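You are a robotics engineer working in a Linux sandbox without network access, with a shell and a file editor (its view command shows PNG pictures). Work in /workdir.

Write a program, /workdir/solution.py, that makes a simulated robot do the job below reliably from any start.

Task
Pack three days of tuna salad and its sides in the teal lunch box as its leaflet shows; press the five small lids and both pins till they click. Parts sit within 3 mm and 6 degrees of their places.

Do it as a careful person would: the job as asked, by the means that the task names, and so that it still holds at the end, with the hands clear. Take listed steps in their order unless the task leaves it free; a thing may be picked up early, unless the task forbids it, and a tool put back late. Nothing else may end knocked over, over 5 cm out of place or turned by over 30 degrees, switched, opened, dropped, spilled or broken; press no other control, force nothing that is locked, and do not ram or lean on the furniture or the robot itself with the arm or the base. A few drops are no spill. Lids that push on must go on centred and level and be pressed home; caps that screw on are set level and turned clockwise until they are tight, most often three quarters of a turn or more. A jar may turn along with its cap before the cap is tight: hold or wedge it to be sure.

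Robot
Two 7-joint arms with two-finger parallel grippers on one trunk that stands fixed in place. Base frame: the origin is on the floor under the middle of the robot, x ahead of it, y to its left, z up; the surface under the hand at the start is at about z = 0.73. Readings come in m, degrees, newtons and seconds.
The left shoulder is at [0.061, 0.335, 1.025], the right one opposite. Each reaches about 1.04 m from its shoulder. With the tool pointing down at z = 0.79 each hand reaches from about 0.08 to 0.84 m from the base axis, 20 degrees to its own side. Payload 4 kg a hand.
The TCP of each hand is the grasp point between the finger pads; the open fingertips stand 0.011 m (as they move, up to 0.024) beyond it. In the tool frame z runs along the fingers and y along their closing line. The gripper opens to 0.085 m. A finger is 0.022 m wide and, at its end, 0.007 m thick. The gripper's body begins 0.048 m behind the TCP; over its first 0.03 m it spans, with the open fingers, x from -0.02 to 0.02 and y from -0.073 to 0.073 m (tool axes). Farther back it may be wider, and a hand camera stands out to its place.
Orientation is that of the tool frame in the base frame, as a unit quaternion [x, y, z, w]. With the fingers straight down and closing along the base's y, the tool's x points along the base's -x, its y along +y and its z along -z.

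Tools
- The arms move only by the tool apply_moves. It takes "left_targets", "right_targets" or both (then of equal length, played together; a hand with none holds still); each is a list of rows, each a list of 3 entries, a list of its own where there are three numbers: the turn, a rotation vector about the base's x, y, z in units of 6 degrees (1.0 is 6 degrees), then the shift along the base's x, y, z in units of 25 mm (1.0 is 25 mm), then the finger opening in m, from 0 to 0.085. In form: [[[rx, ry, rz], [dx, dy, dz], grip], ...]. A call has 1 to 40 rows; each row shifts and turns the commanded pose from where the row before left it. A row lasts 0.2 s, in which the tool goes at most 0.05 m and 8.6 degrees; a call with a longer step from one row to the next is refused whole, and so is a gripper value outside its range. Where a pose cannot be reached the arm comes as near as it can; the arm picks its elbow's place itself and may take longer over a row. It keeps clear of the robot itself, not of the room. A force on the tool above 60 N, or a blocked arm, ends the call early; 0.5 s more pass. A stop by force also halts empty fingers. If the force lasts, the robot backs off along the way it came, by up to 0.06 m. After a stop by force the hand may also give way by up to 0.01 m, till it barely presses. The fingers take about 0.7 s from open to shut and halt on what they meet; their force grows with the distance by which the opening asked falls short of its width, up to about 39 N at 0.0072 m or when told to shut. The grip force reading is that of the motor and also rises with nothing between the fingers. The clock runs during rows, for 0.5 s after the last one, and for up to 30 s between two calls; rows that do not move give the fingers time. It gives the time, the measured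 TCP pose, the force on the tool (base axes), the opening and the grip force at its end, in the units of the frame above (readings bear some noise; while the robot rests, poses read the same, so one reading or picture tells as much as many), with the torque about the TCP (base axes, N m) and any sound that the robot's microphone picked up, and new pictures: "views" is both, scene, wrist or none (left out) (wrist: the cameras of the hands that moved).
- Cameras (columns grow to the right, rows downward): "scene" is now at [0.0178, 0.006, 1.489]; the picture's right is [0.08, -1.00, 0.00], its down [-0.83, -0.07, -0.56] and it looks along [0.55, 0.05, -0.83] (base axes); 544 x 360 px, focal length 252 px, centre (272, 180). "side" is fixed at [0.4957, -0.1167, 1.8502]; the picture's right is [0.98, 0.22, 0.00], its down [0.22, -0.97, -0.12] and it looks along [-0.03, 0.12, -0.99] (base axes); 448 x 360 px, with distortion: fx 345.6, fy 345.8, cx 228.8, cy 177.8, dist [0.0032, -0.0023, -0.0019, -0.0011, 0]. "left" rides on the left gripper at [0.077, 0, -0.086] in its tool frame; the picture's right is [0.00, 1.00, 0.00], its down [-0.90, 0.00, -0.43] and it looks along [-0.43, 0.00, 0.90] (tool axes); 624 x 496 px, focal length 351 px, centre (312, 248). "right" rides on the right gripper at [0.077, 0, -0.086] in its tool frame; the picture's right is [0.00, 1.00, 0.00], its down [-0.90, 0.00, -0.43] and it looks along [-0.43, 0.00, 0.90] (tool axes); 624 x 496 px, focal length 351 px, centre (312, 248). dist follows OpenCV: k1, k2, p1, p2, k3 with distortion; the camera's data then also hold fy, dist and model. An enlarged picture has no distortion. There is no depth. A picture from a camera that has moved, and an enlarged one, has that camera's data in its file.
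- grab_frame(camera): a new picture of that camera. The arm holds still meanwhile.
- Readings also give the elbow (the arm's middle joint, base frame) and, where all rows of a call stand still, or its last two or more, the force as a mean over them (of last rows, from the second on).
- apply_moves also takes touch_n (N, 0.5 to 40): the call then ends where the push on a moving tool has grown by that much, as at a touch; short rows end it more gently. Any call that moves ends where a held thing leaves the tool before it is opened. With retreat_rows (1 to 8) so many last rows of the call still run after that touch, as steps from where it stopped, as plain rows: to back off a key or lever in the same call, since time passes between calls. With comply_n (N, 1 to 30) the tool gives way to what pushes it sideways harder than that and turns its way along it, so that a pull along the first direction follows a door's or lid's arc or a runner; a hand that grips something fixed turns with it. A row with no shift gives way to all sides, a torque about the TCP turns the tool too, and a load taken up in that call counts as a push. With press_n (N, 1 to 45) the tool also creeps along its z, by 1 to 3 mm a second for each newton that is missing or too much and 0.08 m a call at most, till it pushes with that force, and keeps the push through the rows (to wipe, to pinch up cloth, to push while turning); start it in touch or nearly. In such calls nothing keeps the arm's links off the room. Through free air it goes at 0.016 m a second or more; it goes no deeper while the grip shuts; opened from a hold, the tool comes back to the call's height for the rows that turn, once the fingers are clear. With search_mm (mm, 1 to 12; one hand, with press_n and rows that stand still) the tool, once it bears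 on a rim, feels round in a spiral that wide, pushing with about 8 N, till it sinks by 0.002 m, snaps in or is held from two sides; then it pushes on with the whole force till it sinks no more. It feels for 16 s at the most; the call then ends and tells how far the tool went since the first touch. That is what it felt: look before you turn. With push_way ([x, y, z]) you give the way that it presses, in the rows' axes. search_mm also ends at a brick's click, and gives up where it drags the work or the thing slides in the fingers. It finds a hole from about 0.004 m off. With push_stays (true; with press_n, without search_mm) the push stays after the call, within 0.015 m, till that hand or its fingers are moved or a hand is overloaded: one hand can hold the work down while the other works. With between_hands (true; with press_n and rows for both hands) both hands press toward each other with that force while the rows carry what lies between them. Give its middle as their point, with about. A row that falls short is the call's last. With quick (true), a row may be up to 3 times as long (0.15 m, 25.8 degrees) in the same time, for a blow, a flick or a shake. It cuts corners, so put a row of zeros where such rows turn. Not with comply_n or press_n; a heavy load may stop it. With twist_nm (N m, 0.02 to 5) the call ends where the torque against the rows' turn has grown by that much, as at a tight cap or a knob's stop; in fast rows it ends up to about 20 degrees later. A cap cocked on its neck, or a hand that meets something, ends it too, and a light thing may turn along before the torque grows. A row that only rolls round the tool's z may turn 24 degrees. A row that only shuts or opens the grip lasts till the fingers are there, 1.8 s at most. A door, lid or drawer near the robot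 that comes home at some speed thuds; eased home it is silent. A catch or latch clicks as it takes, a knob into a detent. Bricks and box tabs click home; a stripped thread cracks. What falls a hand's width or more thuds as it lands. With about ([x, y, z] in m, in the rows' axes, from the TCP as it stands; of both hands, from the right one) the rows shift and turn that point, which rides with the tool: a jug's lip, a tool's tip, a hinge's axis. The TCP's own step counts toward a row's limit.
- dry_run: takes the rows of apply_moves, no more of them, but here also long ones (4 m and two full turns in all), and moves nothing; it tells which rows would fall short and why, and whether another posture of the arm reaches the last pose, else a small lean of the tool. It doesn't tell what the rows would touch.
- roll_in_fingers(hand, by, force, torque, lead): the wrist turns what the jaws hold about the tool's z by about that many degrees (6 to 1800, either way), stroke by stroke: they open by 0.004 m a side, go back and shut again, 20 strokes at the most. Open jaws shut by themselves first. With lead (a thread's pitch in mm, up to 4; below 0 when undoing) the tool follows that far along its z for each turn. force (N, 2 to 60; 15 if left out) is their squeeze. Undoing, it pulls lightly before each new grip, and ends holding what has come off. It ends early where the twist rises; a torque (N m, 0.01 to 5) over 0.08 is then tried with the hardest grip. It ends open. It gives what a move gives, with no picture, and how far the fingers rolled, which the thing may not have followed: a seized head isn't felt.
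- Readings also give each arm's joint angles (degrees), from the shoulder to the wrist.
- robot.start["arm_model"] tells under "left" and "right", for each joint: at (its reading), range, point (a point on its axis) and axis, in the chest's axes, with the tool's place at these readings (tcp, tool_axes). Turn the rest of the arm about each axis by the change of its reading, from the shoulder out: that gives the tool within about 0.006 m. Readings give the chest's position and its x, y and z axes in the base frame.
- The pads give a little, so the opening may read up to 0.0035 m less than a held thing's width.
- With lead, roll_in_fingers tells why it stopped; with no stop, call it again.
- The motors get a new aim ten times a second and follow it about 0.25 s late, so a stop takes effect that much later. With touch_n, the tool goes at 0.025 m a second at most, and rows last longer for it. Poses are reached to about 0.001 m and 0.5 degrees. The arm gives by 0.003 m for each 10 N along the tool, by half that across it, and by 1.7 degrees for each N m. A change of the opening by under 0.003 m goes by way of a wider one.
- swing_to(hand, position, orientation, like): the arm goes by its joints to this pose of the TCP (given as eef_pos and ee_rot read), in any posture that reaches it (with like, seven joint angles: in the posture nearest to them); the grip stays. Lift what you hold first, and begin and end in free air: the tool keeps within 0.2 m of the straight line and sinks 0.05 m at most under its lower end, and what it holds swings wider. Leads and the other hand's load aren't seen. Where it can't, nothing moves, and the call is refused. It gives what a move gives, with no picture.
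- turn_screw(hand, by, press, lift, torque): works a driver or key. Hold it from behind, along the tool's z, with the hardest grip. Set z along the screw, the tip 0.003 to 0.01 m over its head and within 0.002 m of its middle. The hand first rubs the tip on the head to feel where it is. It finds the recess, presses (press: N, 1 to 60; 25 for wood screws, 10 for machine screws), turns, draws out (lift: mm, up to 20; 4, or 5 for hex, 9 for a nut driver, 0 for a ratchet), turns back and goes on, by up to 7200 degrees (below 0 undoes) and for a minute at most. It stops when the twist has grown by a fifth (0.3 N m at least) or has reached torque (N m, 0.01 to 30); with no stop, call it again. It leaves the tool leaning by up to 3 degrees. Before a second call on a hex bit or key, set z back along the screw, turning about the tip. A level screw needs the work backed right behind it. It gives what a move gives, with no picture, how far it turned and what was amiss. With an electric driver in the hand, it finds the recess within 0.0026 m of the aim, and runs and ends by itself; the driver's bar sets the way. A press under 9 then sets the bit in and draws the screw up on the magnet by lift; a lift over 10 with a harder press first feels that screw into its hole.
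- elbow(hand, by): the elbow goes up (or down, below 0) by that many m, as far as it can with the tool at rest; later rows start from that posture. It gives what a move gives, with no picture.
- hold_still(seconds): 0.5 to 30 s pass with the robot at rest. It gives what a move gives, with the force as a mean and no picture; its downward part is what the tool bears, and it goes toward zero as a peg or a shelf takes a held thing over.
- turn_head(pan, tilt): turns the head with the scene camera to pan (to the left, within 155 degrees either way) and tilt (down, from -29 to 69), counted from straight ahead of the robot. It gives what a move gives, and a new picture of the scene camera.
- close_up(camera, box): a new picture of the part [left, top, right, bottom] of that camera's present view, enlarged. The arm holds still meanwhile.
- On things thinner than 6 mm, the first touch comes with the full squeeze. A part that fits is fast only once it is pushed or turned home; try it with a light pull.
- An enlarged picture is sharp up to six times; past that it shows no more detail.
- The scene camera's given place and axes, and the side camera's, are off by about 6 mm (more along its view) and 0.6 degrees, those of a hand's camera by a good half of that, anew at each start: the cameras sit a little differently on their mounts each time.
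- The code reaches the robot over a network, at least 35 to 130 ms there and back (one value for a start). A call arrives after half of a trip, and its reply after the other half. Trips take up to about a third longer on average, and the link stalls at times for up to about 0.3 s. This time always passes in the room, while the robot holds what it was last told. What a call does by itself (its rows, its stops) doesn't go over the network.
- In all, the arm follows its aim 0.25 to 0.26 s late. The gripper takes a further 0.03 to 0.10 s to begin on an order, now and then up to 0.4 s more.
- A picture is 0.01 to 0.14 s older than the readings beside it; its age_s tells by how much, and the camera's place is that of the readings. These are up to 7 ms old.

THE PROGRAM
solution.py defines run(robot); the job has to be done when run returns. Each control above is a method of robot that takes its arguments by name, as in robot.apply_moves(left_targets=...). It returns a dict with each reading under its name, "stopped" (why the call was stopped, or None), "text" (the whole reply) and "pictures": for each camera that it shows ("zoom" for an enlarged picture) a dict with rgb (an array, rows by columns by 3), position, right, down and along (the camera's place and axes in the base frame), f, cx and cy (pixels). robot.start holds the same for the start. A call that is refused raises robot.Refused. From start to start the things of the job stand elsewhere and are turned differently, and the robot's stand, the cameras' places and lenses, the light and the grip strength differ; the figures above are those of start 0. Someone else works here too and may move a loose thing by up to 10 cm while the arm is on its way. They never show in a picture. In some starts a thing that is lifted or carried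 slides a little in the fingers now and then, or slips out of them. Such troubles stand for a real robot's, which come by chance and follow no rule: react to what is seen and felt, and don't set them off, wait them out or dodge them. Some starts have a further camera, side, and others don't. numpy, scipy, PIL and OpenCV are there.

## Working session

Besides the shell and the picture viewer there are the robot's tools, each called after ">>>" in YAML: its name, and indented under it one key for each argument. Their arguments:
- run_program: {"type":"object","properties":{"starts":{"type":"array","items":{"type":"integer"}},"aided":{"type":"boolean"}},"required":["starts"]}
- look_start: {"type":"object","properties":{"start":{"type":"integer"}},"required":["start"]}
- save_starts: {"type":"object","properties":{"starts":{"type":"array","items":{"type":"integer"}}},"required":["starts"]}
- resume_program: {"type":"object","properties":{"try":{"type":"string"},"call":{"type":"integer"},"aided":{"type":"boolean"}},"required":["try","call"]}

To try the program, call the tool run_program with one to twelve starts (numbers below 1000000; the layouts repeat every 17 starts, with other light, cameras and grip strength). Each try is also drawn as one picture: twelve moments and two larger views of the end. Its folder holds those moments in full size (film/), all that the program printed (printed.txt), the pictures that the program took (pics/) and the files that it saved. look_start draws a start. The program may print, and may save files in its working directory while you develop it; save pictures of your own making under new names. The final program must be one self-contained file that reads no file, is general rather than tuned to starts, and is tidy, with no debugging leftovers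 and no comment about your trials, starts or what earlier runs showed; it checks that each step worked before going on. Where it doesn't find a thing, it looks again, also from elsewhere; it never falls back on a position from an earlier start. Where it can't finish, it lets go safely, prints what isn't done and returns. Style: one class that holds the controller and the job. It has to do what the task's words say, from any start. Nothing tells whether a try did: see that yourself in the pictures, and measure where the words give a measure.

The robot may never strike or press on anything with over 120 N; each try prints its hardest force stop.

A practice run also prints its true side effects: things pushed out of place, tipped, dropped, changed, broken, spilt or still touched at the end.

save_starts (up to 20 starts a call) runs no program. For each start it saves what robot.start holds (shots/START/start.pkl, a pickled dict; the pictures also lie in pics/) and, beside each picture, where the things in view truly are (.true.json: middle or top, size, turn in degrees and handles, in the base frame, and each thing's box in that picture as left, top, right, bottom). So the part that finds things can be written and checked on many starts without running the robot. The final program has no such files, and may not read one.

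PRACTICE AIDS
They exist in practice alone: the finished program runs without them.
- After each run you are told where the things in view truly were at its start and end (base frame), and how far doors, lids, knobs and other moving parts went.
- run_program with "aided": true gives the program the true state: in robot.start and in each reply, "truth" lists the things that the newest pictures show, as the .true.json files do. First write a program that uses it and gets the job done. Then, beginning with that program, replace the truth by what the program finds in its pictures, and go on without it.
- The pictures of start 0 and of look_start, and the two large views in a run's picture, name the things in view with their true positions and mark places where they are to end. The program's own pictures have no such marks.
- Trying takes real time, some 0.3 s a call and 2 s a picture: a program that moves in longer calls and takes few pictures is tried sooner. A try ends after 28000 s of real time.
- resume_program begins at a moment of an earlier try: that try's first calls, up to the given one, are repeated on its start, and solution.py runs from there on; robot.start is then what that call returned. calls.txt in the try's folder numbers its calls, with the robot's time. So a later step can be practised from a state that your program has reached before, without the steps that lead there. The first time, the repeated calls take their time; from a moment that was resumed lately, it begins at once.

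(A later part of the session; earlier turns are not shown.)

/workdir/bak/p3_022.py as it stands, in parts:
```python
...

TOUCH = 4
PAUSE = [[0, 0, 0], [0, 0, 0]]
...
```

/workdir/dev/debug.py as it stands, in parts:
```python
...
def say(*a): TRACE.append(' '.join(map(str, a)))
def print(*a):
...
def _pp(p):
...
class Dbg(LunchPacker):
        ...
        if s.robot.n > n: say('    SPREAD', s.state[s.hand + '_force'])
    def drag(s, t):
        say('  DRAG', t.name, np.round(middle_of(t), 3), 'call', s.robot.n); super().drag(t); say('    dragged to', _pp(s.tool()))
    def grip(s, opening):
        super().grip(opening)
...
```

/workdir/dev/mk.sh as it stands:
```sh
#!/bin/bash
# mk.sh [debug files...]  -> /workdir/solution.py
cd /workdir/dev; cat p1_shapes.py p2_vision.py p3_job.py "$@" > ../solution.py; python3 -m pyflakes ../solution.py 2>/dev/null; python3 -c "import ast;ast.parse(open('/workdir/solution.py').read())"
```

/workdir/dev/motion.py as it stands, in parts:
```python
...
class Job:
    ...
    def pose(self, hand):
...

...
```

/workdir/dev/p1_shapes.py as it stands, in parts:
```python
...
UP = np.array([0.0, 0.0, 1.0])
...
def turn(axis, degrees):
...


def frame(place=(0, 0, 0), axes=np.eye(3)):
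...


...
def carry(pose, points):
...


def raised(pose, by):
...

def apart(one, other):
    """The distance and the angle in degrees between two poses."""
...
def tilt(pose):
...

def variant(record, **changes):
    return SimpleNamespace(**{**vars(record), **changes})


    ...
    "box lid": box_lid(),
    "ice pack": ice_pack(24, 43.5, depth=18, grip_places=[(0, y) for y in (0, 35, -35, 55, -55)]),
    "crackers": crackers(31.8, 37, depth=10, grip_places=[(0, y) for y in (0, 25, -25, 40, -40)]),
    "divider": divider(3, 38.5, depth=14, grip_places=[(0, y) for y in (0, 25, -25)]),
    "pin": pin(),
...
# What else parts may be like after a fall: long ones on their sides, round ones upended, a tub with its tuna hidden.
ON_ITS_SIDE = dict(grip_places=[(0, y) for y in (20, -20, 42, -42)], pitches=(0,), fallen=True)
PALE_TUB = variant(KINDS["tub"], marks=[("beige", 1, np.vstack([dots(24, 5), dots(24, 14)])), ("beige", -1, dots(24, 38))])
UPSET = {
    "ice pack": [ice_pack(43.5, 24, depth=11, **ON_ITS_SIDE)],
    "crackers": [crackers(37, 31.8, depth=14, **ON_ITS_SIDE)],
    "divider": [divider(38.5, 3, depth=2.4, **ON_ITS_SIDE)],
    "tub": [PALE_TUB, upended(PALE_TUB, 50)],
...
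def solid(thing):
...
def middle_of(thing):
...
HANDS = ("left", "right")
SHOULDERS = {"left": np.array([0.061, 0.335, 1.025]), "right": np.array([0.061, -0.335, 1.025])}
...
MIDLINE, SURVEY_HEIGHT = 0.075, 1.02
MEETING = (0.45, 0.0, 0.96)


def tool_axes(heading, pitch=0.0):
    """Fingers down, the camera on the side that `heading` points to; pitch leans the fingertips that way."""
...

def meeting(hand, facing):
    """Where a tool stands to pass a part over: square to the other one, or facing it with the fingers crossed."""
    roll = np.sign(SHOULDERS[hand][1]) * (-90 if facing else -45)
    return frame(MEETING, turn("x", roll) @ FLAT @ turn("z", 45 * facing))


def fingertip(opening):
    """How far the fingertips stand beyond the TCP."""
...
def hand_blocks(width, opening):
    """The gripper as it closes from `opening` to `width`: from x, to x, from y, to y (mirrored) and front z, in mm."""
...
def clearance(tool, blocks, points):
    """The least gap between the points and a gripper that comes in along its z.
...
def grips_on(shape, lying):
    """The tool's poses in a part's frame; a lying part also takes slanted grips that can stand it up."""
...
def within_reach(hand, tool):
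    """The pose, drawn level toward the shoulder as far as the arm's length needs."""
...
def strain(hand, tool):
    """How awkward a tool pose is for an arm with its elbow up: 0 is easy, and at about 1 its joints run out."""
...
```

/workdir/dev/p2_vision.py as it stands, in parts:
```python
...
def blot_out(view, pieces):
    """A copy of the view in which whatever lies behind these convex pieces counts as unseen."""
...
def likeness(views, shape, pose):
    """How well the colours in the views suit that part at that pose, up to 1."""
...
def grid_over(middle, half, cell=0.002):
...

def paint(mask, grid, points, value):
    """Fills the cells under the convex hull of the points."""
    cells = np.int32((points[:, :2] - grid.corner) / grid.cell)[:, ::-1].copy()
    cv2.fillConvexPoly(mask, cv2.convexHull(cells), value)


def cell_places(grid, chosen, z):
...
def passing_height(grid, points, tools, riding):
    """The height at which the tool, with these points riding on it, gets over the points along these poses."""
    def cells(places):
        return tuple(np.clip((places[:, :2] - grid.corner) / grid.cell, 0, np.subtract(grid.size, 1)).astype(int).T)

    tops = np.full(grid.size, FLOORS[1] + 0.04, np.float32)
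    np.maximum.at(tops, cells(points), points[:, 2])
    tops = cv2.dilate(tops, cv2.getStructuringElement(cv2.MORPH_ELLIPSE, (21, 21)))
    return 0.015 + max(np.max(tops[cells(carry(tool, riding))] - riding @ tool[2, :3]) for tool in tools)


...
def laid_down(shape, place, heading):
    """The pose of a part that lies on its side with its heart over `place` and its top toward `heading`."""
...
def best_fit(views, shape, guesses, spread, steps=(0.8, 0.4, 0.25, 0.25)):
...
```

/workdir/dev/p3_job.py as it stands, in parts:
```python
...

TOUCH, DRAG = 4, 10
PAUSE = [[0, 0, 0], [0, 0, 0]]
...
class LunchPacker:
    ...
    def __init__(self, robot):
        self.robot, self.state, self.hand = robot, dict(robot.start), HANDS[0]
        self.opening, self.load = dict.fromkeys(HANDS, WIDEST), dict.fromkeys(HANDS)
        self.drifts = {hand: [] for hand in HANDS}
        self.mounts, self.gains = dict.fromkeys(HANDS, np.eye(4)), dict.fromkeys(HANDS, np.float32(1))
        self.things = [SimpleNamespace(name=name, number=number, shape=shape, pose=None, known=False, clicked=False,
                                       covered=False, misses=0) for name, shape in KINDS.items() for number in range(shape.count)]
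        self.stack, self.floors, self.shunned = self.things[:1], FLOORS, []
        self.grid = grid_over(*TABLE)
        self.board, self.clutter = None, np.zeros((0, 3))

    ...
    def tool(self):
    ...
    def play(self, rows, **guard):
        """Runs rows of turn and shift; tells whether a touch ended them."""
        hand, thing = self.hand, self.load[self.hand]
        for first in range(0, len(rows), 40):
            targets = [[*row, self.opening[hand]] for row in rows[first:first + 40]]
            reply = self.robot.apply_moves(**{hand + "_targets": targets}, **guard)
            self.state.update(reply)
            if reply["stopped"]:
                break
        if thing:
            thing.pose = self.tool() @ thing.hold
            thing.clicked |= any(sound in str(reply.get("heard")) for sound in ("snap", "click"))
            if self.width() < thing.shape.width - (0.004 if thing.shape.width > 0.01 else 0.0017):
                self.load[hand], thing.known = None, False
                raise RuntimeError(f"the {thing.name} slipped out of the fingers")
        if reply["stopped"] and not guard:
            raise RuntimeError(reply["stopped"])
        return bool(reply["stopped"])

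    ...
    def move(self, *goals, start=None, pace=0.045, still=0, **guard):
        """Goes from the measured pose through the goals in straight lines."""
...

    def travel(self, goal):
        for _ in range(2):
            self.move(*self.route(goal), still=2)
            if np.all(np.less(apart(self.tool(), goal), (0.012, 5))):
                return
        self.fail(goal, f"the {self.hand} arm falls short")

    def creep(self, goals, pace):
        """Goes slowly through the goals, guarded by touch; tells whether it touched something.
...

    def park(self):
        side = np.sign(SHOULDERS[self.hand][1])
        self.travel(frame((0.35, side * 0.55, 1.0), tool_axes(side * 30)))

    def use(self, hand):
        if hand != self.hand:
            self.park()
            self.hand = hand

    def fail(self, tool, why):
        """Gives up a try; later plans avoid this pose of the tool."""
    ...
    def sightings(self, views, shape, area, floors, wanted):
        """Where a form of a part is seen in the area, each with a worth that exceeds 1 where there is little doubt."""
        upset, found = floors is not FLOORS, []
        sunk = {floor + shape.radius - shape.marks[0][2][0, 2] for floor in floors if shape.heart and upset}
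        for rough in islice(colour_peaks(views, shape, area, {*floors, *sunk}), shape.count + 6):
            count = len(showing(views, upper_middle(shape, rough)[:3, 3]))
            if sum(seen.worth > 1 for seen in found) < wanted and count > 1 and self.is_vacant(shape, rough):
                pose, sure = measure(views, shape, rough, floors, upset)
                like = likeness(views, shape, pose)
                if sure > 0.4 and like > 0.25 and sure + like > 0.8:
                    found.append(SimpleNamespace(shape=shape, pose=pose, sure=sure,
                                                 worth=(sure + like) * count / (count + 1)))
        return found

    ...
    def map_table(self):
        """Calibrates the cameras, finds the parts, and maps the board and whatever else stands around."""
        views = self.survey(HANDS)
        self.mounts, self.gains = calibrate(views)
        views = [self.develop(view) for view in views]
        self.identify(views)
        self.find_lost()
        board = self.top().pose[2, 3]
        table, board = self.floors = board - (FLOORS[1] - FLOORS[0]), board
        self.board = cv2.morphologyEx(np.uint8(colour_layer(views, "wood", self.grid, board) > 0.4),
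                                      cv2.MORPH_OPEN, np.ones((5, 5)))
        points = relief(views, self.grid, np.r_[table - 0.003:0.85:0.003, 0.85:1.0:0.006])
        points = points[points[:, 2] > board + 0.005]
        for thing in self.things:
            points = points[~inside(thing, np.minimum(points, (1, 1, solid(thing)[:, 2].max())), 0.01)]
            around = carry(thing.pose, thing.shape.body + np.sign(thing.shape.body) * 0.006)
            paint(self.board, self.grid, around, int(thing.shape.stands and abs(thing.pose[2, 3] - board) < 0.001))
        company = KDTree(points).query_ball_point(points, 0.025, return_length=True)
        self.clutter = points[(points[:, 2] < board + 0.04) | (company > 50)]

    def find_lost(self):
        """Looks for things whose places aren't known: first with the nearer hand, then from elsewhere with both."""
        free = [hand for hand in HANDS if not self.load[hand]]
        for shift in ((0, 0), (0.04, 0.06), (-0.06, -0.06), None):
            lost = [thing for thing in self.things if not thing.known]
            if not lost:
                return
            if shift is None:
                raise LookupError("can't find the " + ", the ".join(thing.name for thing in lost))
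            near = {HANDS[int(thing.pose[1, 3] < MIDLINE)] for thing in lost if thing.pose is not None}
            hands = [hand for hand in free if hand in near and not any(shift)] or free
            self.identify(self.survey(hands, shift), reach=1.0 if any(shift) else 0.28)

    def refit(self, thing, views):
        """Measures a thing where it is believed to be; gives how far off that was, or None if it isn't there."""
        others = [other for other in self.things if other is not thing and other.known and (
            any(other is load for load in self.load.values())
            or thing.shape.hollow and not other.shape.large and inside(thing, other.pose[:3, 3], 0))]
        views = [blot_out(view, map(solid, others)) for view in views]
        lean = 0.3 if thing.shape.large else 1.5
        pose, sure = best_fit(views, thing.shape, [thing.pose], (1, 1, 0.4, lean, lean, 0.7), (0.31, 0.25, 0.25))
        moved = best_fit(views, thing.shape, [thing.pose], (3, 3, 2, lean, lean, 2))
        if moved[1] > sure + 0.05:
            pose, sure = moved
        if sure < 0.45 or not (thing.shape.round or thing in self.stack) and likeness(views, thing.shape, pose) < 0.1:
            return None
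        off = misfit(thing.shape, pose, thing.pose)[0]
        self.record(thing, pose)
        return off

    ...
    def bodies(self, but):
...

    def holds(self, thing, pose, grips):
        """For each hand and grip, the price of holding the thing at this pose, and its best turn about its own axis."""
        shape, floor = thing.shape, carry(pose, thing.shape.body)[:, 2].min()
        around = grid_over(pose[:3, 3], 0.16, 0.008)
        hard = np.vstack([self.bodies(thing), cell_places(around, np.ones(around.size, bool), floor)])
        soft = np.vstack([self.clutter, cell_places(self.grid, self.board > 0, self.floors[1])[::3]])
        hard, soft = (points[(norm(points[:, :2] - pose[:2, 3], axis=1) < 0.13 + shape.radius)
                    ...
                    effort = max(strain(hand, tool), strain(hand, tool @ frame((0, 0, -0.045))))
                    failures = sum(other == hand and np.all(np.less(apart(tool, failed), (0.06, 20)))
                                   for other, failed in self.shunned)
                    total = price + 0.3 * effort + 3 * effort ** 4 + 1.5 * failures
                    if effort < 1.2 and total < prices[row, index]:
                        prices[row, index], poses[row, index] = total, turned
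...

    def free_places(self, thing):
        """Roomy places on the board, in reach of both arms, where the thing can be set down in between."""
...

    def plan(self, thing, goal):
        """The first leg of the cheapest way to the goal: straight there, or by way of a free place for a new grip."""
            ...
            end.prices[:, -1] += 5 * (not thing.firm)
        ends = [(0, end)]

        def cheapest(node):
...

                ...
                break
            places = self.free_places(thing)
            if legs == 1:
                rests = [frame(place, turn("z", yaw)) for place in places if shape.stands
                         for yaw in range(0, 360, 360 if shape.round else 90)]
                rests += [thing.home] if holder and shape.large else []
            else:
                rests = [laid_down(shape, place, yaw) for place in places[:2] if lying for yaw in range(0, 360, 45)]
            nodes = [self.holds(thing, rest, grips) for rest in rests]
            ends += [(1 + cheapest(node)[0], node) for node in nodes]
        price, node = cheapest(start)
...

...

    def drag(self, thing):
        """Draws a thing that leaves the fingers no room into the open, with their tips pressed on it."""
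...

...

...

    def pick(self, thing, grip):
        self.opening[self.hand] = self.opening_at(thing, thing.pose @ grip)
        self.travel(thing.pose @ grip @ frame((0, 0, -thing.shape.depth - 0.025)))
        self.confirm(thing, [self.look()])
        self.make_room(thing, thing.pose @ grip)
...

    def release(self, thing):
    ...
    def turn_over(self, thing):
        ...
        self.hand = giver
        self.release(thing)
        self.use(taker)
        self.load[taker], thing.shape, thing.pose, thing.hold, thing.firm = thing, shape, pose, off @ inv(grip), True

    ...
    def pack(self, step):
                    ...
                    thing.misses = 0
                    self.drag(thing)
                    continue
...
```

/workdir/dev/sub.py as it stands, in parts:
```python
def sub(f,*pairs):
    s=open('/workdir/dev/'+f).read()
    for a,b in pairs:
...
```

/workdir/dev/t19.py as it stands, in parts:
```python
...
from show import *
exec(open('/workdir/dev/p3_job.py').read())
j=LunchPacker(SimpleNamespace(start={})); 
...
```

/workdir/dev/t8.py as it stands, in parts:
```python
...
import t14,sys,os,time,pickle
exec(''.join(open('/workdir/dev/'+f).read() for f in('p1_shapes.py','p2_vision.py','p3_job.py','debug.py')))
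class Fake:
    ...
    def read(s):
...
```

```bash
cd /workdir; cat > dev/x_flip.py <<'EOF'

class X(LunchPacker):
    def go(s, x, y, z, h, p=0):
        try: s.move(frame((x, y, z), tool_axes(h, p)), still=2)
        except Exception as e: print('err', e)
        print(s.hand, (x, y, z, h, p), np.round(s.tool()[:3, 3], 3), s.state[s.hand + '_joint angles'])
    def swing(s, x, y, z, h, like):
        t0 = s.state['time']
        try:
            r = s.robot.swing_to(hand=s.hand, position=[x, y, z], orientation=Rotation.from_matrix(tool_axes(h)).as_quat().tolist(), like=like)
            s.state.update(r); print('  SWING', np.round(s.tool()[:3, 3], 3), s.state[s.hand + '_joint angles'], round(s.state['time'] - t0, 1), r['stopped'])
        except s.robot.Refused as e: print('  REFUSED', str(e)[:300])
def run(robot):
    s = X(robot); like = [-32, 20, 0, 90, 0, 70, 0]
    for hand, k in (('left', 1), ('right', -1)):
        s.hand = hand
        s.go(0.45, k * 0.58, 1.02, k * 30)
        s.go(0.35, k * 0.5, 1.02, k * 90, 15)
        s.go(0.35, k * 0.35, 1.02, k * 90, 15)
        s.go(0.25, k * 0.335, 1.05, k * 30)
        s.go(0.27, k * 0.45, 1.05, k * 30)
        s.go(0.55, k * 0.45, 1.0, k * 30)
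        s.go(0.55, k * 0.2, 0.98, k * 30)
        s.swing(0.45, k * 0.58, 1.02, k * 30, like)
        s.go(0.45, k * 0.58, 1.02, k * 30)
        s.swing(0.45, k * 0.58, 1.02, k * 30, [148, -20, 170, 90, 0, 70, 0])
        s.go(0.55, k * 0.4, 1.0, k * 30)
        s.go(0.45, k * 0.58, 1.02, k * 30)
        s.swing(0.45, k * 0.58, 1.02, k * 30, like)
        s.go(0.35, k * 0.45, 1.05, k * 30)
        s.swing(0.35, k * 0.45, 1.05, k * 30, [160, -10, 170, 90, 0, 70, 0])
        s.go(0.55, k * 0.4, 1.0, k * 30)
        s.swing(0.45, k * 0.58, 1.02, k * 30, like)
        s.go(0.35, k * 0.45, 1.05, k * 30)
        s.swing(0.35, k * 0.45, 1.05, k * 30, like)
        s.go(0.45, k * 0.58, 1.02, k * 30)
EOF
dev/mk.sh x_flip.py
```

```text
(no output)
```

>>> run_program:
  starts: [0]

```text
start 0: the program ran to its end; ended at 134 s after 40 calls; force stops 0; side effects: none; picture: runs/024_start0/film.png
truly, at the start (base frame, m): teal lunch box middle [0.602, 0.095, 0.771], turned -90.0 degrees; ice pack middle [0.488, 0.12, 0.764], turned -90.0 degrees; tuna salad tub middle [0.652, -0.09, 0.762], turned -90.0 degrees; tuna salad tub middle [0.609, -0.354, 0.75], turned 131.0 degrees; tuna salad tub middle [0.738, -0.285, 0.75], turned -152.0 degrees; green upper tier middle [0.624, 0.37, 0.765], turned -90.0 degrees; tier divider middle [0.39, 0.125, 0.765], turned 0.0 degrees; tier divider middle [0.43, 0.125, 0.765], turned 0.0 degrees; mayonnaise pot middle [0.583, -0.08, 0.759], turned 84.0 degrees; mustard pot middle [0.377, -0.252, 0.759], turned 72.0 degrees; diced celery pot middle [0.66, -0.179, 0.759], turned -86.0 degrees; diced onion pot middle [0.38, -0.361, 0.747], turned 52.0 degrees; cracker stack middle [0.432, -0.005, 0.761],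 turned -90.0 degrees; lunch box lid middle [0.452, 0.37, 0.758], turned -90.0 degrees; salad tub lid middle [0.735, -0.16, 0.741], turned -5.0 degrees; salad tub lid middle [0.56, -0.178, 0.747], turned -90.0 degrees
truly, at the end (base frame, m): teal lunch box middle [0.602, 0.095, 0.771], turned -90.0 degrees; ice pack middle [0.488, 0.12, 0.764], turned -90.0 degrees; tuna salad tub middle [0.652, -0.09, 0.762], turned -90.0 degrees; tuna salad tub middle [0.609, -0.354, 0.75], turned 131.0 degrees; tuna salad tub middle [0.738, -0.285, 0.75], turned -152.0 degrees; green upper tier middle [0.624, 0.37, 0.765], turned -90.0 degrees; tier divider middle [0.39, 0.125, 0.765], turned 0.0 degrees; tier divider middle [0.43, 0.125, 0.765], turned 0.0 degrees; mayonnaise pot middle [0.583, -0.08, 0.759], turned 84.0 degrees; mustard pot middle [0.377, -0.252, 0.759], turned 72.0 degrees; diced celery pot middle [0.66, -0.179, 0.759], turned -86.0 degrees; diced onion pot middle [0.38, -0.361, 0.747], turned 52.0 degrees; cracker stack middle [0.432, -0.005, 0.761], turned -90.0 degrees; lunch box lid middle [0.452, 0.37, 0.758], turned -90.0 degrees; salad tub lid middle [0.735, -0.16, 0.741], turned -5.0 degrees; salad tub lid middle [0.56, -0.178, 0.747], turned -90.0 degrees
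eft (0.35, 0.45, 1.05, 30, 0) [0.35  0.45  1.049] [-19.8, 1.7, 3.0, 104.3, 0.0, 74.2, -7.2]
  SWING [0.35  0.451 1.05 ] [66.7, 0.8, 92.8, 105.9, -1.0, 74.1, -3.6] 8.1 None
left (0.55, 0.4, 1.0, 30, 0) [0.549 0.398 1.001] [27.1, 37.1, 63.2, 80.6, -32.7, 82.1, 5.7]
  SWING [0.45 0.58 1.02] [-29.4, 22.3, 5.4, 83.3, -2.3, 74.5, 4.9] 3.3 None
left (0.35, 0.45, 1.05, 30, 0) [0.349 0.452 1.049] [-21.0, 1.5, 1.6, 104.5, 0.5, 74.0, -7.2]
  SWING [0.35 0.45 1.05] [-21.0, 1.7, 1.7, 104.1, -0.1, 74.4, -7.0] 1.5 None
left (0.45, 0.58, 1.02, 30, 0) [0.45  0.581 1.019] [-28.6, 22.3, 6.6, 83.5, -2.8, 74.2, 5.3]
right (0.45, -0.58, 1.02, -30, 0) [ 0.45  -0.58   1.019] [-13.8, 23.6, 28.5, 83.8, -11.3, 75.5, 13.2]
right (0.35, -0.5, 1.02, -90, 15) [ 0.349 -0.499  1.021] [18.1, 1.0, 36.4, 112.8, 15.5, 62.3, -78.5]
right (0.35, -0.35, 1.02, -90, 15) [ 0.352 -0.351  1.02 ] [31.5, 0.9, 20.8, 112.8, 15.2, 70.0, -106.4]
right (0.25, -0.335, 1.05, -30, 0) [ 0.248 -0.335  1.05 ] [44.2, -21.5, 29.6, 120.0, 10.5, 78.8, -48.3]
right (0.27, -0.45, 1.05, -30, 0) [ 0.27  -0.45   1.049] [44.7, -21.0, 53.3, 114.9, 17.2, 78.6, -26.8]
right (0.55, -0.45, 1.0, -30, 0) [ 0.551 -0.448  0.999] [19.8, 38.0, 61.5, 78.6, -33.0, 82.4, 10.7]
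right (0.55, -0.2, 0.98, -30, 0) [ 0.55  -0.202  0.982] [48.5, 40.0, 63.5, 80.3, -35.9, 81.3, -15.2]
  SWING [ 0.45 -0.58  1.02] [-29.4, 22.3, 5.4, 83.3, -2.4, 74.4, 4.8] 4.2 None
right (0.45, -0.58, 1.02, -30, 0) [ 0.45  -0.58   1.021] [-29.1, 22.0, 5.4, 83.5, -1.9, 74.2, 4.9]
  SWING [ 0.45 -0.58  1.02] [134.3, -22.7, 165.3, 83.8, 5.7, 74.2, 0.4] 8.0 None
right (0.55, -0.4, 1.0, -30, 0) [ 0.548 -0.401  0.999] [147.4, -30.6, 144.0, 80.3, 18.1, 75.1, -34.1]
right (0.45, -0.58, 1.02, -30, 0) [ 0.452 -0.579  1.02 ] [120.4, -25.7, 142.7, 83.9, 15.7, 75.7, -8.8]
  SWING [ 0.45 -0.58  1.02] [-28.5, 22.3, 6.4, 83.3, -2.4, 74.5, 5.1] 7.4 None
right (0.35, -0.45, 1.05, -30, 0) [ 0.349 -0.45   1.049] [-20.1, 1.4, 2.7, 104.7, 0.0, 73.9, -7.2]
  SWING [ 0.35 -0.45  1.05] [76.4, 1.0, 103.1, 106.1, -1.3, 74.0, -2.9] 8.4 None
right (0.55, -0.4, 1.0, -30, 0) [ 0.551 -0.402  0.998] [137.2, -37.5, 122.0, 80.2, 31.7, 79.7, -45.5]
  SWING [ 0.45 -0.58  1.02] [-29.0, 22.2, 5.5, 83.5, -2.0, 74.4, 4.6] 8.1 None
right (0.35, -0.45, 1.05, -30, 0) [ 0.349 -0.452  1.049] [-21.4, 1.6, 2.0, 104.5, -0.3, 74.0, -6.6]
  SWING [ 0.35 -0.45  1.05] [-21.2, 1.7, 1.9, 104.2, -0.3, 74.3, -6.9] 1.5 None
right (0.45, -0.58, 1.02, -30, 0) [ 0.451 -0.578  1.02 ] [-28.1, 22.2, 6.4, 83.5, -2.3, 74.3, 4.6]
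```

```bash
cd /workdir
for f in runs/01[89]_*/trace.txt runs/02[0-3]_*/trace.txt; do awk -v f=$(basename $(dirname $f)) '/INJECTED/{inj=NR} /STEP/{n++; st=$0} /slipped out/{ if (NR-inj>3) print f, "step", n, $0 }' $f; done | cut -c1-120; ls -d runs/01[89]_* runs/02[0-3]_* | wc -l; for f in runs/01[89]_*/trace.txt runs/02[0-3]_*/trace.txt; do awk -v f=$(basename $(dirname $f)) '/INJECTED/{inj=n} /STEP/{n++; st=$0} /isn.t where it was/{ if (inj!=n && last!=n) print f, "step", n, $0; last=n }' $f; done | cut -c1-120 | awk '{print $3, $8, $9}' | sort -n | uniq -c
```

```text
018_start0 step 1 !! Trying again: the ice pack slipped out of the fingers.
018_start1 step 10 !! Trying again: the mayonnaise slipped out of the fingers.
018_start13 step 2 !! Trying again: the tub slipped out of the fingers.
018_start13 step 15 !! Trying again: the divider slipped out of the fingers.
018_start9 step 15 !! Trying again: the divider slipped out of the fingers.
019_start14 step 8 !! Trying again: the tier slipped out of the fingers.
021_start12 step 18 !! Trying again: the box lid slipped out of the fingers.
022_start34 step 4 !! Trying again: the tub slipped out of the fingers.
022_start34 step 5 !! Trying again: the orange lid slipped out of the fingers.
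022_start38 step 2 !! Trying again: the tub slipped out of the fingers.
023_start36 step 20 !! Trying again: the pin slipped out of the fingers.
023_start44 step 2 !! Trying again: the tub slipped out of the fingers.
023_start45 step 2 !! Trying again: the tub slipped out of the fingers.
023_start45 step 16 !! Trying again: the divider slipped out of the fingers.
023_start46 step 14 !! Trying again: the celery slipped out of the fingers.
023_start46 step 14 !! Trying again: the celery slipped out of the fingers.
023_start47 step 19 !! Trying again: the pin slipped out of the fingers.
023_start51 step 9 !! Trying again: the mustard slipped out of the fingers.
023_start51 step 10 !! Trying again: the mayonnaise slipped out of the fingers.
023_start51 step 19 !! Trying again: the pin slipped out of the fingers.
53
      6 1 ice pack
      2 2 tub isn't
      1 3 tub isn't
      3 4 tub isn't
      2 7 orange lid
      1 8 tier isn't
      2 10 mayonnaise isn't
      1 14 celery isn't
      2 15 divider isn't
      2 16 divider isn't
      1 20 pin isn't
```

```bash
cd /workdir/dev; cp p1_shapes.py ../bak/p1_023.py; cp p2_vision.py ../bak/p2_023.py; cp p3_job.py ../bak/p3_023.py; cat sub.py; cat > /tmp/e.py <<'EOF'
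import sys; sys.path.insert(0, '/workdir/dev')
from sub import sub
import re
sub('p1_shapes.py',
('''ON_ITS_SIDE = dict(grip_places=[(0, y) for y in (20, -20, 42, -42)], pitches=(0,), fallen=True)
''', '''ON_ITS_SIDE = dict(pitches=(0,), fallen=True)
'''),
('''depth=11, **ON_ITS_SIDE''', '''depth=11, grip_places=lengthwise(20, 42, 58), **ON_ITS_SIDE'''),
('''depth=14, **ON_ITS_SIDE''', '''depth=14, grip_places=lengthwise(20, 38), **ON_ITS_SIDE'''),
('''depth=2.4, **ON_ITS_SIDE''', '''depth=2.4, grip_places=lengthwise(20, 42, 54), **ON_ITS_SIDE'''),
('''grip_places=[(0, y) for y in (0, 35, -35, 55, -55)]''', '''grip_places=lengthwise(0, 35, 55)'''),
('''grip_places=[(0, y) for y in (0, 25, -25, 40, -40)]''', '''grip_places=lengthwise(0, 25, 40)'''),
('''grip_places=[(0, y) for y in (0, 25, -25)]''', '''grip_places=lengthwise(0, 25)'''),
('''def variant(record''', '''def lengthwise(*offsets):
    return [(0, y) for offset in offsets for y in sorted({offset, -offset}, reverse=True)]


def variant(record'''),
('''MEETING = (0.45, 0.0, 0.96)
''', '''MEETING = (0.45, 0.0, 0.96)
PARKED_JOINTS = [-29, 22, 5, 83, -2, 74, 5]
'''),
('''def meeting(hand''', '''def parking(hand):
    side = np.sign(SHOULDERS[hand][1])
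    return frame((0.45, side * 0.58, SURVEY_HEIGHT), tool_axes(side * 30))


def meeting(hand'''),
)
sub('p2_vision.py',
('''def paint(mask''', '''def cells_of(grid, points):
    return tuple(np.clip((points[:, :2] - grid.corner) / grid.cell, 0, np.subtract(grid.size, 1)).astype(int).T)


def paint(mask'''),
('''    def cells(places):
        return tuple(np.clip((places[:, :2] - grid.corner) / grid.cell, 0, np.subtract(grid.size, 1)).astype(int).T)

''', ''),
('cells(points), points', 'cells_of(grid, points), points'),
('tops[cells(carry(tool, riding))]', 'tops[cells_of(grid, carry(tool, riding))]'),
)
s = open('/workdir/dev/p3_job.py').read()
def between(a, b):
    i = s.index(a); return s[i:s.index(b, i)]
sub('p3_job.py',
('TOUCH, DRAG = 4, 10', 'TOUCH = 4'),
('self.board, self.clutter = None, np.zeros((0, 3))', 'self.board, self.clutter, self.background = None, np.zeros((0, 3)), []'),
('''            raise RuntimeError(reply["stopped"])''', '''            self.fail(self.tool(), reply["stopped"])'''),
('''    def travel(self, goal):
        for _ in range(2):
''', '''    def unwind(self):
        """Swings an arm that has tipped back over its shoulder into its usual posture."""
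        swivel, lift = self.state[self.hand + "_joint angles"][:2]
        if abs(swivel) > 110 or lift < -15:
            goal = parking(self.hand)
            self.move(within_reach(self.hand, raised(self.tool(), SURVEY_HEIGHT - self.tool()[2, 3])))
            self.move(goal)
            self.state.update(self.robot.swing_to(
                hand=self.hand, position=goal[:3, 3].tolist(), like=PARKED_JOINTS,
                orientation=Rotation.from_matrix(goal[:3, :3]).as_quat().tolist()))

    def travel(self, goal):
        for _ in range(2):
            self.unwind()
'''),
(between('    def park(self):', '    def use('), ''),
('''            self.park()
            self.hand = hand''', '''            self.travel(parking(self.hand))
            self.hand = hand'''),
('''                self.release(thing)
        self.park()''', '''                self.release(thing)
        self.travel(parking(self.hand))'''),
('''                like = likeness(views, shape, pose)
                if sure > 0.4 and like > 0.25 and sure + like > 0.8:''',
 '''                like = likeness(views, shape, pose) - max(0, likeness(self.background, shape, pose))
                if sure > 0.4 and like > 0.25 and sure + like > 0.8 and (shape.round or tilt(pose) < 50):'''),
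('''        self.clutter = points[(points[:, 2] < board + 0.04) | (company > 50)]
''', '''        self.clutter = points[(points[:, 2] < board + 0.04) | (company > 50)]
        self.background = [blot_out(view, map(solid, self.things)) for view in views]
'''),
('(-0.06, -0.06), None', '(0.02, -0.07), None'),
('''        moved = best_fit(views, thing.shape, [thing.pose], (3, 3, 2, lean, lean, 2))
''', '''        moved = best_fit(views, thing.shape, [thing.pose],
                         (6, 6, 0.5, 2, 2, 8) if tilt(thing.pose) > 45 else (3, 3, 2, lean, lean, 2))
'''),
(between('    def free_places(self', '    def plan('), '''    def room(self, thing, pose):
        """For each cell, the gap around the thing if it were shifted from this pose to there; below 0 it is blocked."""
        body, patch = carry(pose, thing.shape.body), grid_over(pose[:3, 3], 0.131)
        free, footprint = np.uint8((self.board > 0) == (body[:, 2].min() > np.mean(self.floors))), np.zeros(patch.size, np.uint8)
        for other in self.things:
            if other is not thing:
                paint(free, self.grid, solid(other), 0)
        free[cells_of(self.grid, self.clutter)] = 0
        paint(footprint, patch, body, 1)
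        gaps = cv2.distanceTransform(free, cv2.DIST_L2, 5) - cv2.distanceTransform(1 - free, cv2.DIST_L2, 5)
        return cv2.erode(gaps, footprint) * self.grid.cell

    def free_places(self, thing, pose, count):
        """This pose shifted to roomy places on the board, in reach of both arms, where the thing can be set down."""
        room = self.room(thing, pose)
        places, room = cell_places(self.grid, room > 0.006, pose[2, 3]), room[room > 0.006]
        far = np.max([norm((places - shoulder)[:, :2], axis=1) for shoulder in SHOULDERS.values()], axis=0)
        chosen = []
        for place in places[np.argsort(np.maximum(far - 0.66, 0) / 3 - np.minimum(room, 0.03) + 0.01 * far)]:
            if len(chosen) < count and all(norm(place - other) > 0.05 for other in chosen):
                chosen.append(place)
        return [frame(place, pose[:3, :3]) for place in chosen]

'''),
(between('            places = self.free_places(thing)', '            nodes = ['), '''            if legs == 1:
                rests = [rest for yaw in range(0, 360, 360 if shape.round else 90) if shape.stands
                         for rest in self.free_places(thing, frame(on_board, turn("z", yaw)), 4 if shape.round else 2)]
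                rests += [thing.home] if holder and shape.large else []
            else:
                rests = [rest for yaw in range(0, 360, 45) if lying
                         for rest in self.free_places(thing, laid_down(shape, on_board, yaw), 2)]
'''),
('''        ends = [(0, end)]
''', '''        ends, on_board = [(0, end)], UP * self.floors[1]
'''),
(between('    def drag(self', '    def pick('), '''    def shove(self, thing):
        """Pushes a thing that the fingers can't get at into the open, along or across its length."""
        body, middle, around = solid(thing), middle_of(thing), np.vstack([self.bodies(thing), self.clutter])
        grips, room = grips_on(thing.shape, False), self.room(thing, thing.pose)
        x, y = np.linalg.svd((body - middle)[:, :2], full_matrices=False)[2][0]
        choices = []
        for yaw, far in product(np.degrees(np.arctan2(y, x)) + np.arange(0, 360, 90), (0.02, 0.04, 0.07, 0.11)):
            ahead = turn("z", yaw)[:, 0]
            path = np.linspace(0, far, 8)[:, None] * ahead
            gaps = room[cells_of(self.grid, thing.pose[:3, 3] + path)]
            price = min(20, self.holds(thing, frame(path[-1]) @ thing.pose, grips).prices.min()) + 10 * far
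            price += 1500 * max(0, min(gaps[0], 0.004) - gaps.min() - 0.002)
            behind = middle + ahead * (np.min((body - middle) @ ahead) - 0.02)
            for hand, quarter in product(HANDS, range(0, 360, 90)):
                tool = frame([*behind[:2], body[:, 2].min() + fingertip(0)], tool_axes(yaw + quarter))
                tools = [frame(shift) @ tool for shift in (*path, path[-1] + 0.01 * ahead)]
                gap = min(clearance(raised(pose, 0.006), hand_blocks(0, 0), around) for pose in tools)
                effort = max(strain(hand, pose) for pose in tools)
                choices.append((price + 1500 * max(0, 0.003 - gap) + 3 * effort ** 4 + 5 * self.failures(hand, tool),
                                hand, tool, (far + 0.007) * ahead))
        _, hand, tool, shift = min(choices, key=lambda choice: choice[0])
        self.use(hand)
        self.shunned.append((hand, tool))
        self.opening[hand] = 0.0
        self.approach(thing, tool, np.ptp(body[:, 2]) + 0.02)
        self.creep([raised(tool, 0.008), raised(tool, -0.004)], pace=0.003)
        self.move(raised(self.tool(), 0.0015))
        self.creep([frame(shift) @ self.tool()], pace=0.005)
        thing.known = False
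        self.move(self.tool() @ frame((0, 0, -0.03)), still=2)

    def approach(self, thing, tool, distance):
        """Goes to that far before the tool's pose, or as much farther as the neighbours need."""
        blocks, around = hand_blocks(self.opening[self.hand], self.opening[self.hand]), self.bodies(thing)
        while clearance(tool @ frame((0, 0, -distance)), blocks, around) < 0.008:
            distance += 0.01
        self.travel(tool @ frame((0, 0, -distance)))

'''),
('''        self.travel(thing.pose @ grip @ frame((0, 0, -thing.shape.depth - 0.025)))
''', '''        self.approach(thing, thing.pose @ grip, thing.shape.depth + 0.025)
'''),
('self.drag(thing)', 'self.shove(thing)'),
(between('                    failures = sum(', '                    if effort < 1.2'), '''                    total = price + 0.3 * effort + 3 * effort ** 4 + 1.5 * self.failures(hand, tool)
'''),
('''    def holds(self''', '''    def failures(self, hand, tool):
        return sum(other == hand and np.all(np.less(apart(tool, failed), (0.06, 20))) for other, failed in self.shunned)

    def holds(self'''),
)
sub('debug.py',
('''    def drag(s, t):
        say('  DRAG', t.name, np.round(middle_of(t), 3), 'call', s.robot.n); super().drag(t); say('    dragged to', _pp(s.tool()))
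''', '''    def shove(s, t):
        say('  SHOVE', t.name, np.round(middle_of(t), 3), 'call', s.robot.n); super().shove(t); say('    shoved', s.hand, _pp(s.shunned[-1][1]), 'to', _pp(s.tool()))
    def unwind(s):
        n, j = s.robot.n, s.state[s.hand + '_joint angles']; super().unwind()
        if s.robot.n > n: say('  UNWIND', s.hand, j, s.state[s.hand + '_joint angles'])
'''))
EOF
python3 /tmp/e.py; cd ..; dev/mk.sh debug.py; cat dev/t8.py dev/t34.py
```

```text
def sub(f,*pairs):
    s=open('/workdir/dev/'+f).read()
    for a,b in pairs:
        assert s.count(a)==1,(f,a,s.count(a))
        s=s.replace(a,b)
    open('/workdir/dev/'+f,'w').write(s)
# offline: real survey pictures, ideal robot, mocked near vision.  t8.py RUN...
import t14,sys,os,time,pickle
exec(''.join(open('/workdir/dev/'+f).read() for f in('p1_shapes.py','p2_vision.py','p3_job.py','debug.py')))
class Fake:
    class Refused(Exception): pass
    def __init__(s):
        s.P={'left':frame((0.53,0.12,1.02),tool_axes(180)),'right':frame((0.5,-0.35,1.04),tool_axes(-180))}; s.w=dict.fromkeys(HANDS,0.085); s.t=0; s.job=None; s.cur=None; s.worst=0
        s.start=dict(s.read(),arm_model={h:dict(axis=[[0,0,1]]*7) for h in HANDS})
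    def read(s):
        r=dict(stopped=None,time=s.t)
        for h in HANDS: r.update({h+'_eef_pos':s.P[h][:3,3].copy(),h+'_ee_rot':Rotation.from_matrix(s.P[h][:3,:3]).as_quat(),h+'_width':s.w[h],h+'_force':0,h+'_finger_force':0,h+'_joint angles':[heading_and_lean(s.P[h][:3,:3])[0]]*7})
        return r
    def apply_moves(s,touch_n=None,**k):
        (key,rows),=k.items(); h=key[:-8]; s.t+=0.6
        for r,d,g in rows:
            assert norm(r)*6<8.6 and norm(d)*0.025<0.05 and 0<=g<=0.085
            s.P[h]=frame(s.P[h][:3,3]+np.multiply(d,0.025),Rotation.from_rotvec(np.multiply(r,6),degrees=True).as_matrix()@s.P[h][:3,:3]); s.t+=max(0.2,norm(d) if touch_n else 0)
            s.w[h]=max(g,s.cur.shape.width if s.cur else 0); span=norm(s.P[h][:3,3]-WRIST*s.P[h][:3,2]-SHOULDERS[h]); s.worst=max(s.worst,span)
            if span>0.726: say('!! SPAN',span,_pp(s.P[h]))
        return s.read()
class Off(Dbg):
    def survey(s,hands,shift=(0,0)): return t14.survey_views(s.n)
    def develop(s,v): return v
    def keep(s,*a): return 0
    def map_table(s):
        global calibrate
        f='/tmp/map%s.pkl'%s.n; calibrate=lambda V:(s.mounts,s.gains)
        if not os.path.exists(f):
            super().map_table()
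            pickle.dump(([t.pose for t in s.things],s.board,s.clutter,s.floors),open(f,'wb'))
        P,s.board,s.clutter,s.floors=pickle.load(open(f,'rb'))
        for t,p in zip(s.things,P): t.pose,t.known=p,True
    def look(s): s.nview+=1; return None
    def refit(s,t,v): return 0
    def check_hold(s,t,v): return 0,0
    def grip(s,o): LunchPacker.grip(s,o)
    def pick(s,t,g): s.robot._r.cur=t; super().pick(t,g); 
    def opening_at(s,t,tool): r=super().opening_at(t,tool); TRACE[-1]+=' o%.0f'%((r-t.shape.width)*1000); return r
    def route(s,goal):
        r=LunchPacker.route(s,goal)
        if s.load[s.hand]: TRACE[-1]+=' z%.2f'%max(p[2,3] for p in r)
        return r
    def lower(s,t,goal,entry): s.move(goal@inv(t.hold),touch_n=4); t.clicked=t.shape.clicks; return True
    def set_down(s,t,goal): s.hover(t,goal,0.025); s.move(goal@inv(t.hold)); s.release(t)
    def pack(s,step): LunchPacker.pack(s,step)
def one(n):
    TRACE.clear(); r=Fake(); j=Off(r); j.n=n; j.run(); return '===== %s t=%.0f views %d calls %d span %.3f\n'%(n,j.state['time'],j.nview,j.robot.n,r.worst)+'\n'.join(TRACE)
if __name__=='__main__':
    from multiprocessing import Pool
    cv2.setNumThreads(1)
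    for s in Pool(2).imap(one,[r for r in t14.RUNS if any(a in r+'$' for a in sys.argv[1:])]): builtins.print(s,flush=True)
# offline: drag choice and turn_over choice with a fake robot
from t31 import *
import pickle
for run,idx,name in (('022_start35',5,'ice pack'),('022_start36',3,'ice pack'),('022_start37',84,'divider')):
    L=show.log(run); e=L[idx]; j,V=setup(run,idx); m=[q for q in L if q['tag']=='map'][0]; j.clutter,j.board=m['clutter'],m['board']
    for t,(n,p,k,st,fa) in zip(j.things,e['things']): t.pose,t.known,t.shape=p,k,[KINDS[n],*UPSET.get(n,[])][int(fa)]
    t=j.things[e['before'][0][0]]
    j.use=lambda h:print('use',h); j.travel=lambda g:print('travel',g[:3,3].round(3),heading_and_lean(g[:3,:3])[0].round()); j.creep=lambda g,pace:True; j.tool=lambda:np.eye(4); j.move=lambda g,**k:print('shift',g[:3,3].round(3)); j.back_off=lambda s:0
    print(name,middle_of(t).round(3),j.choose(name) is t); j.drag(t)
```

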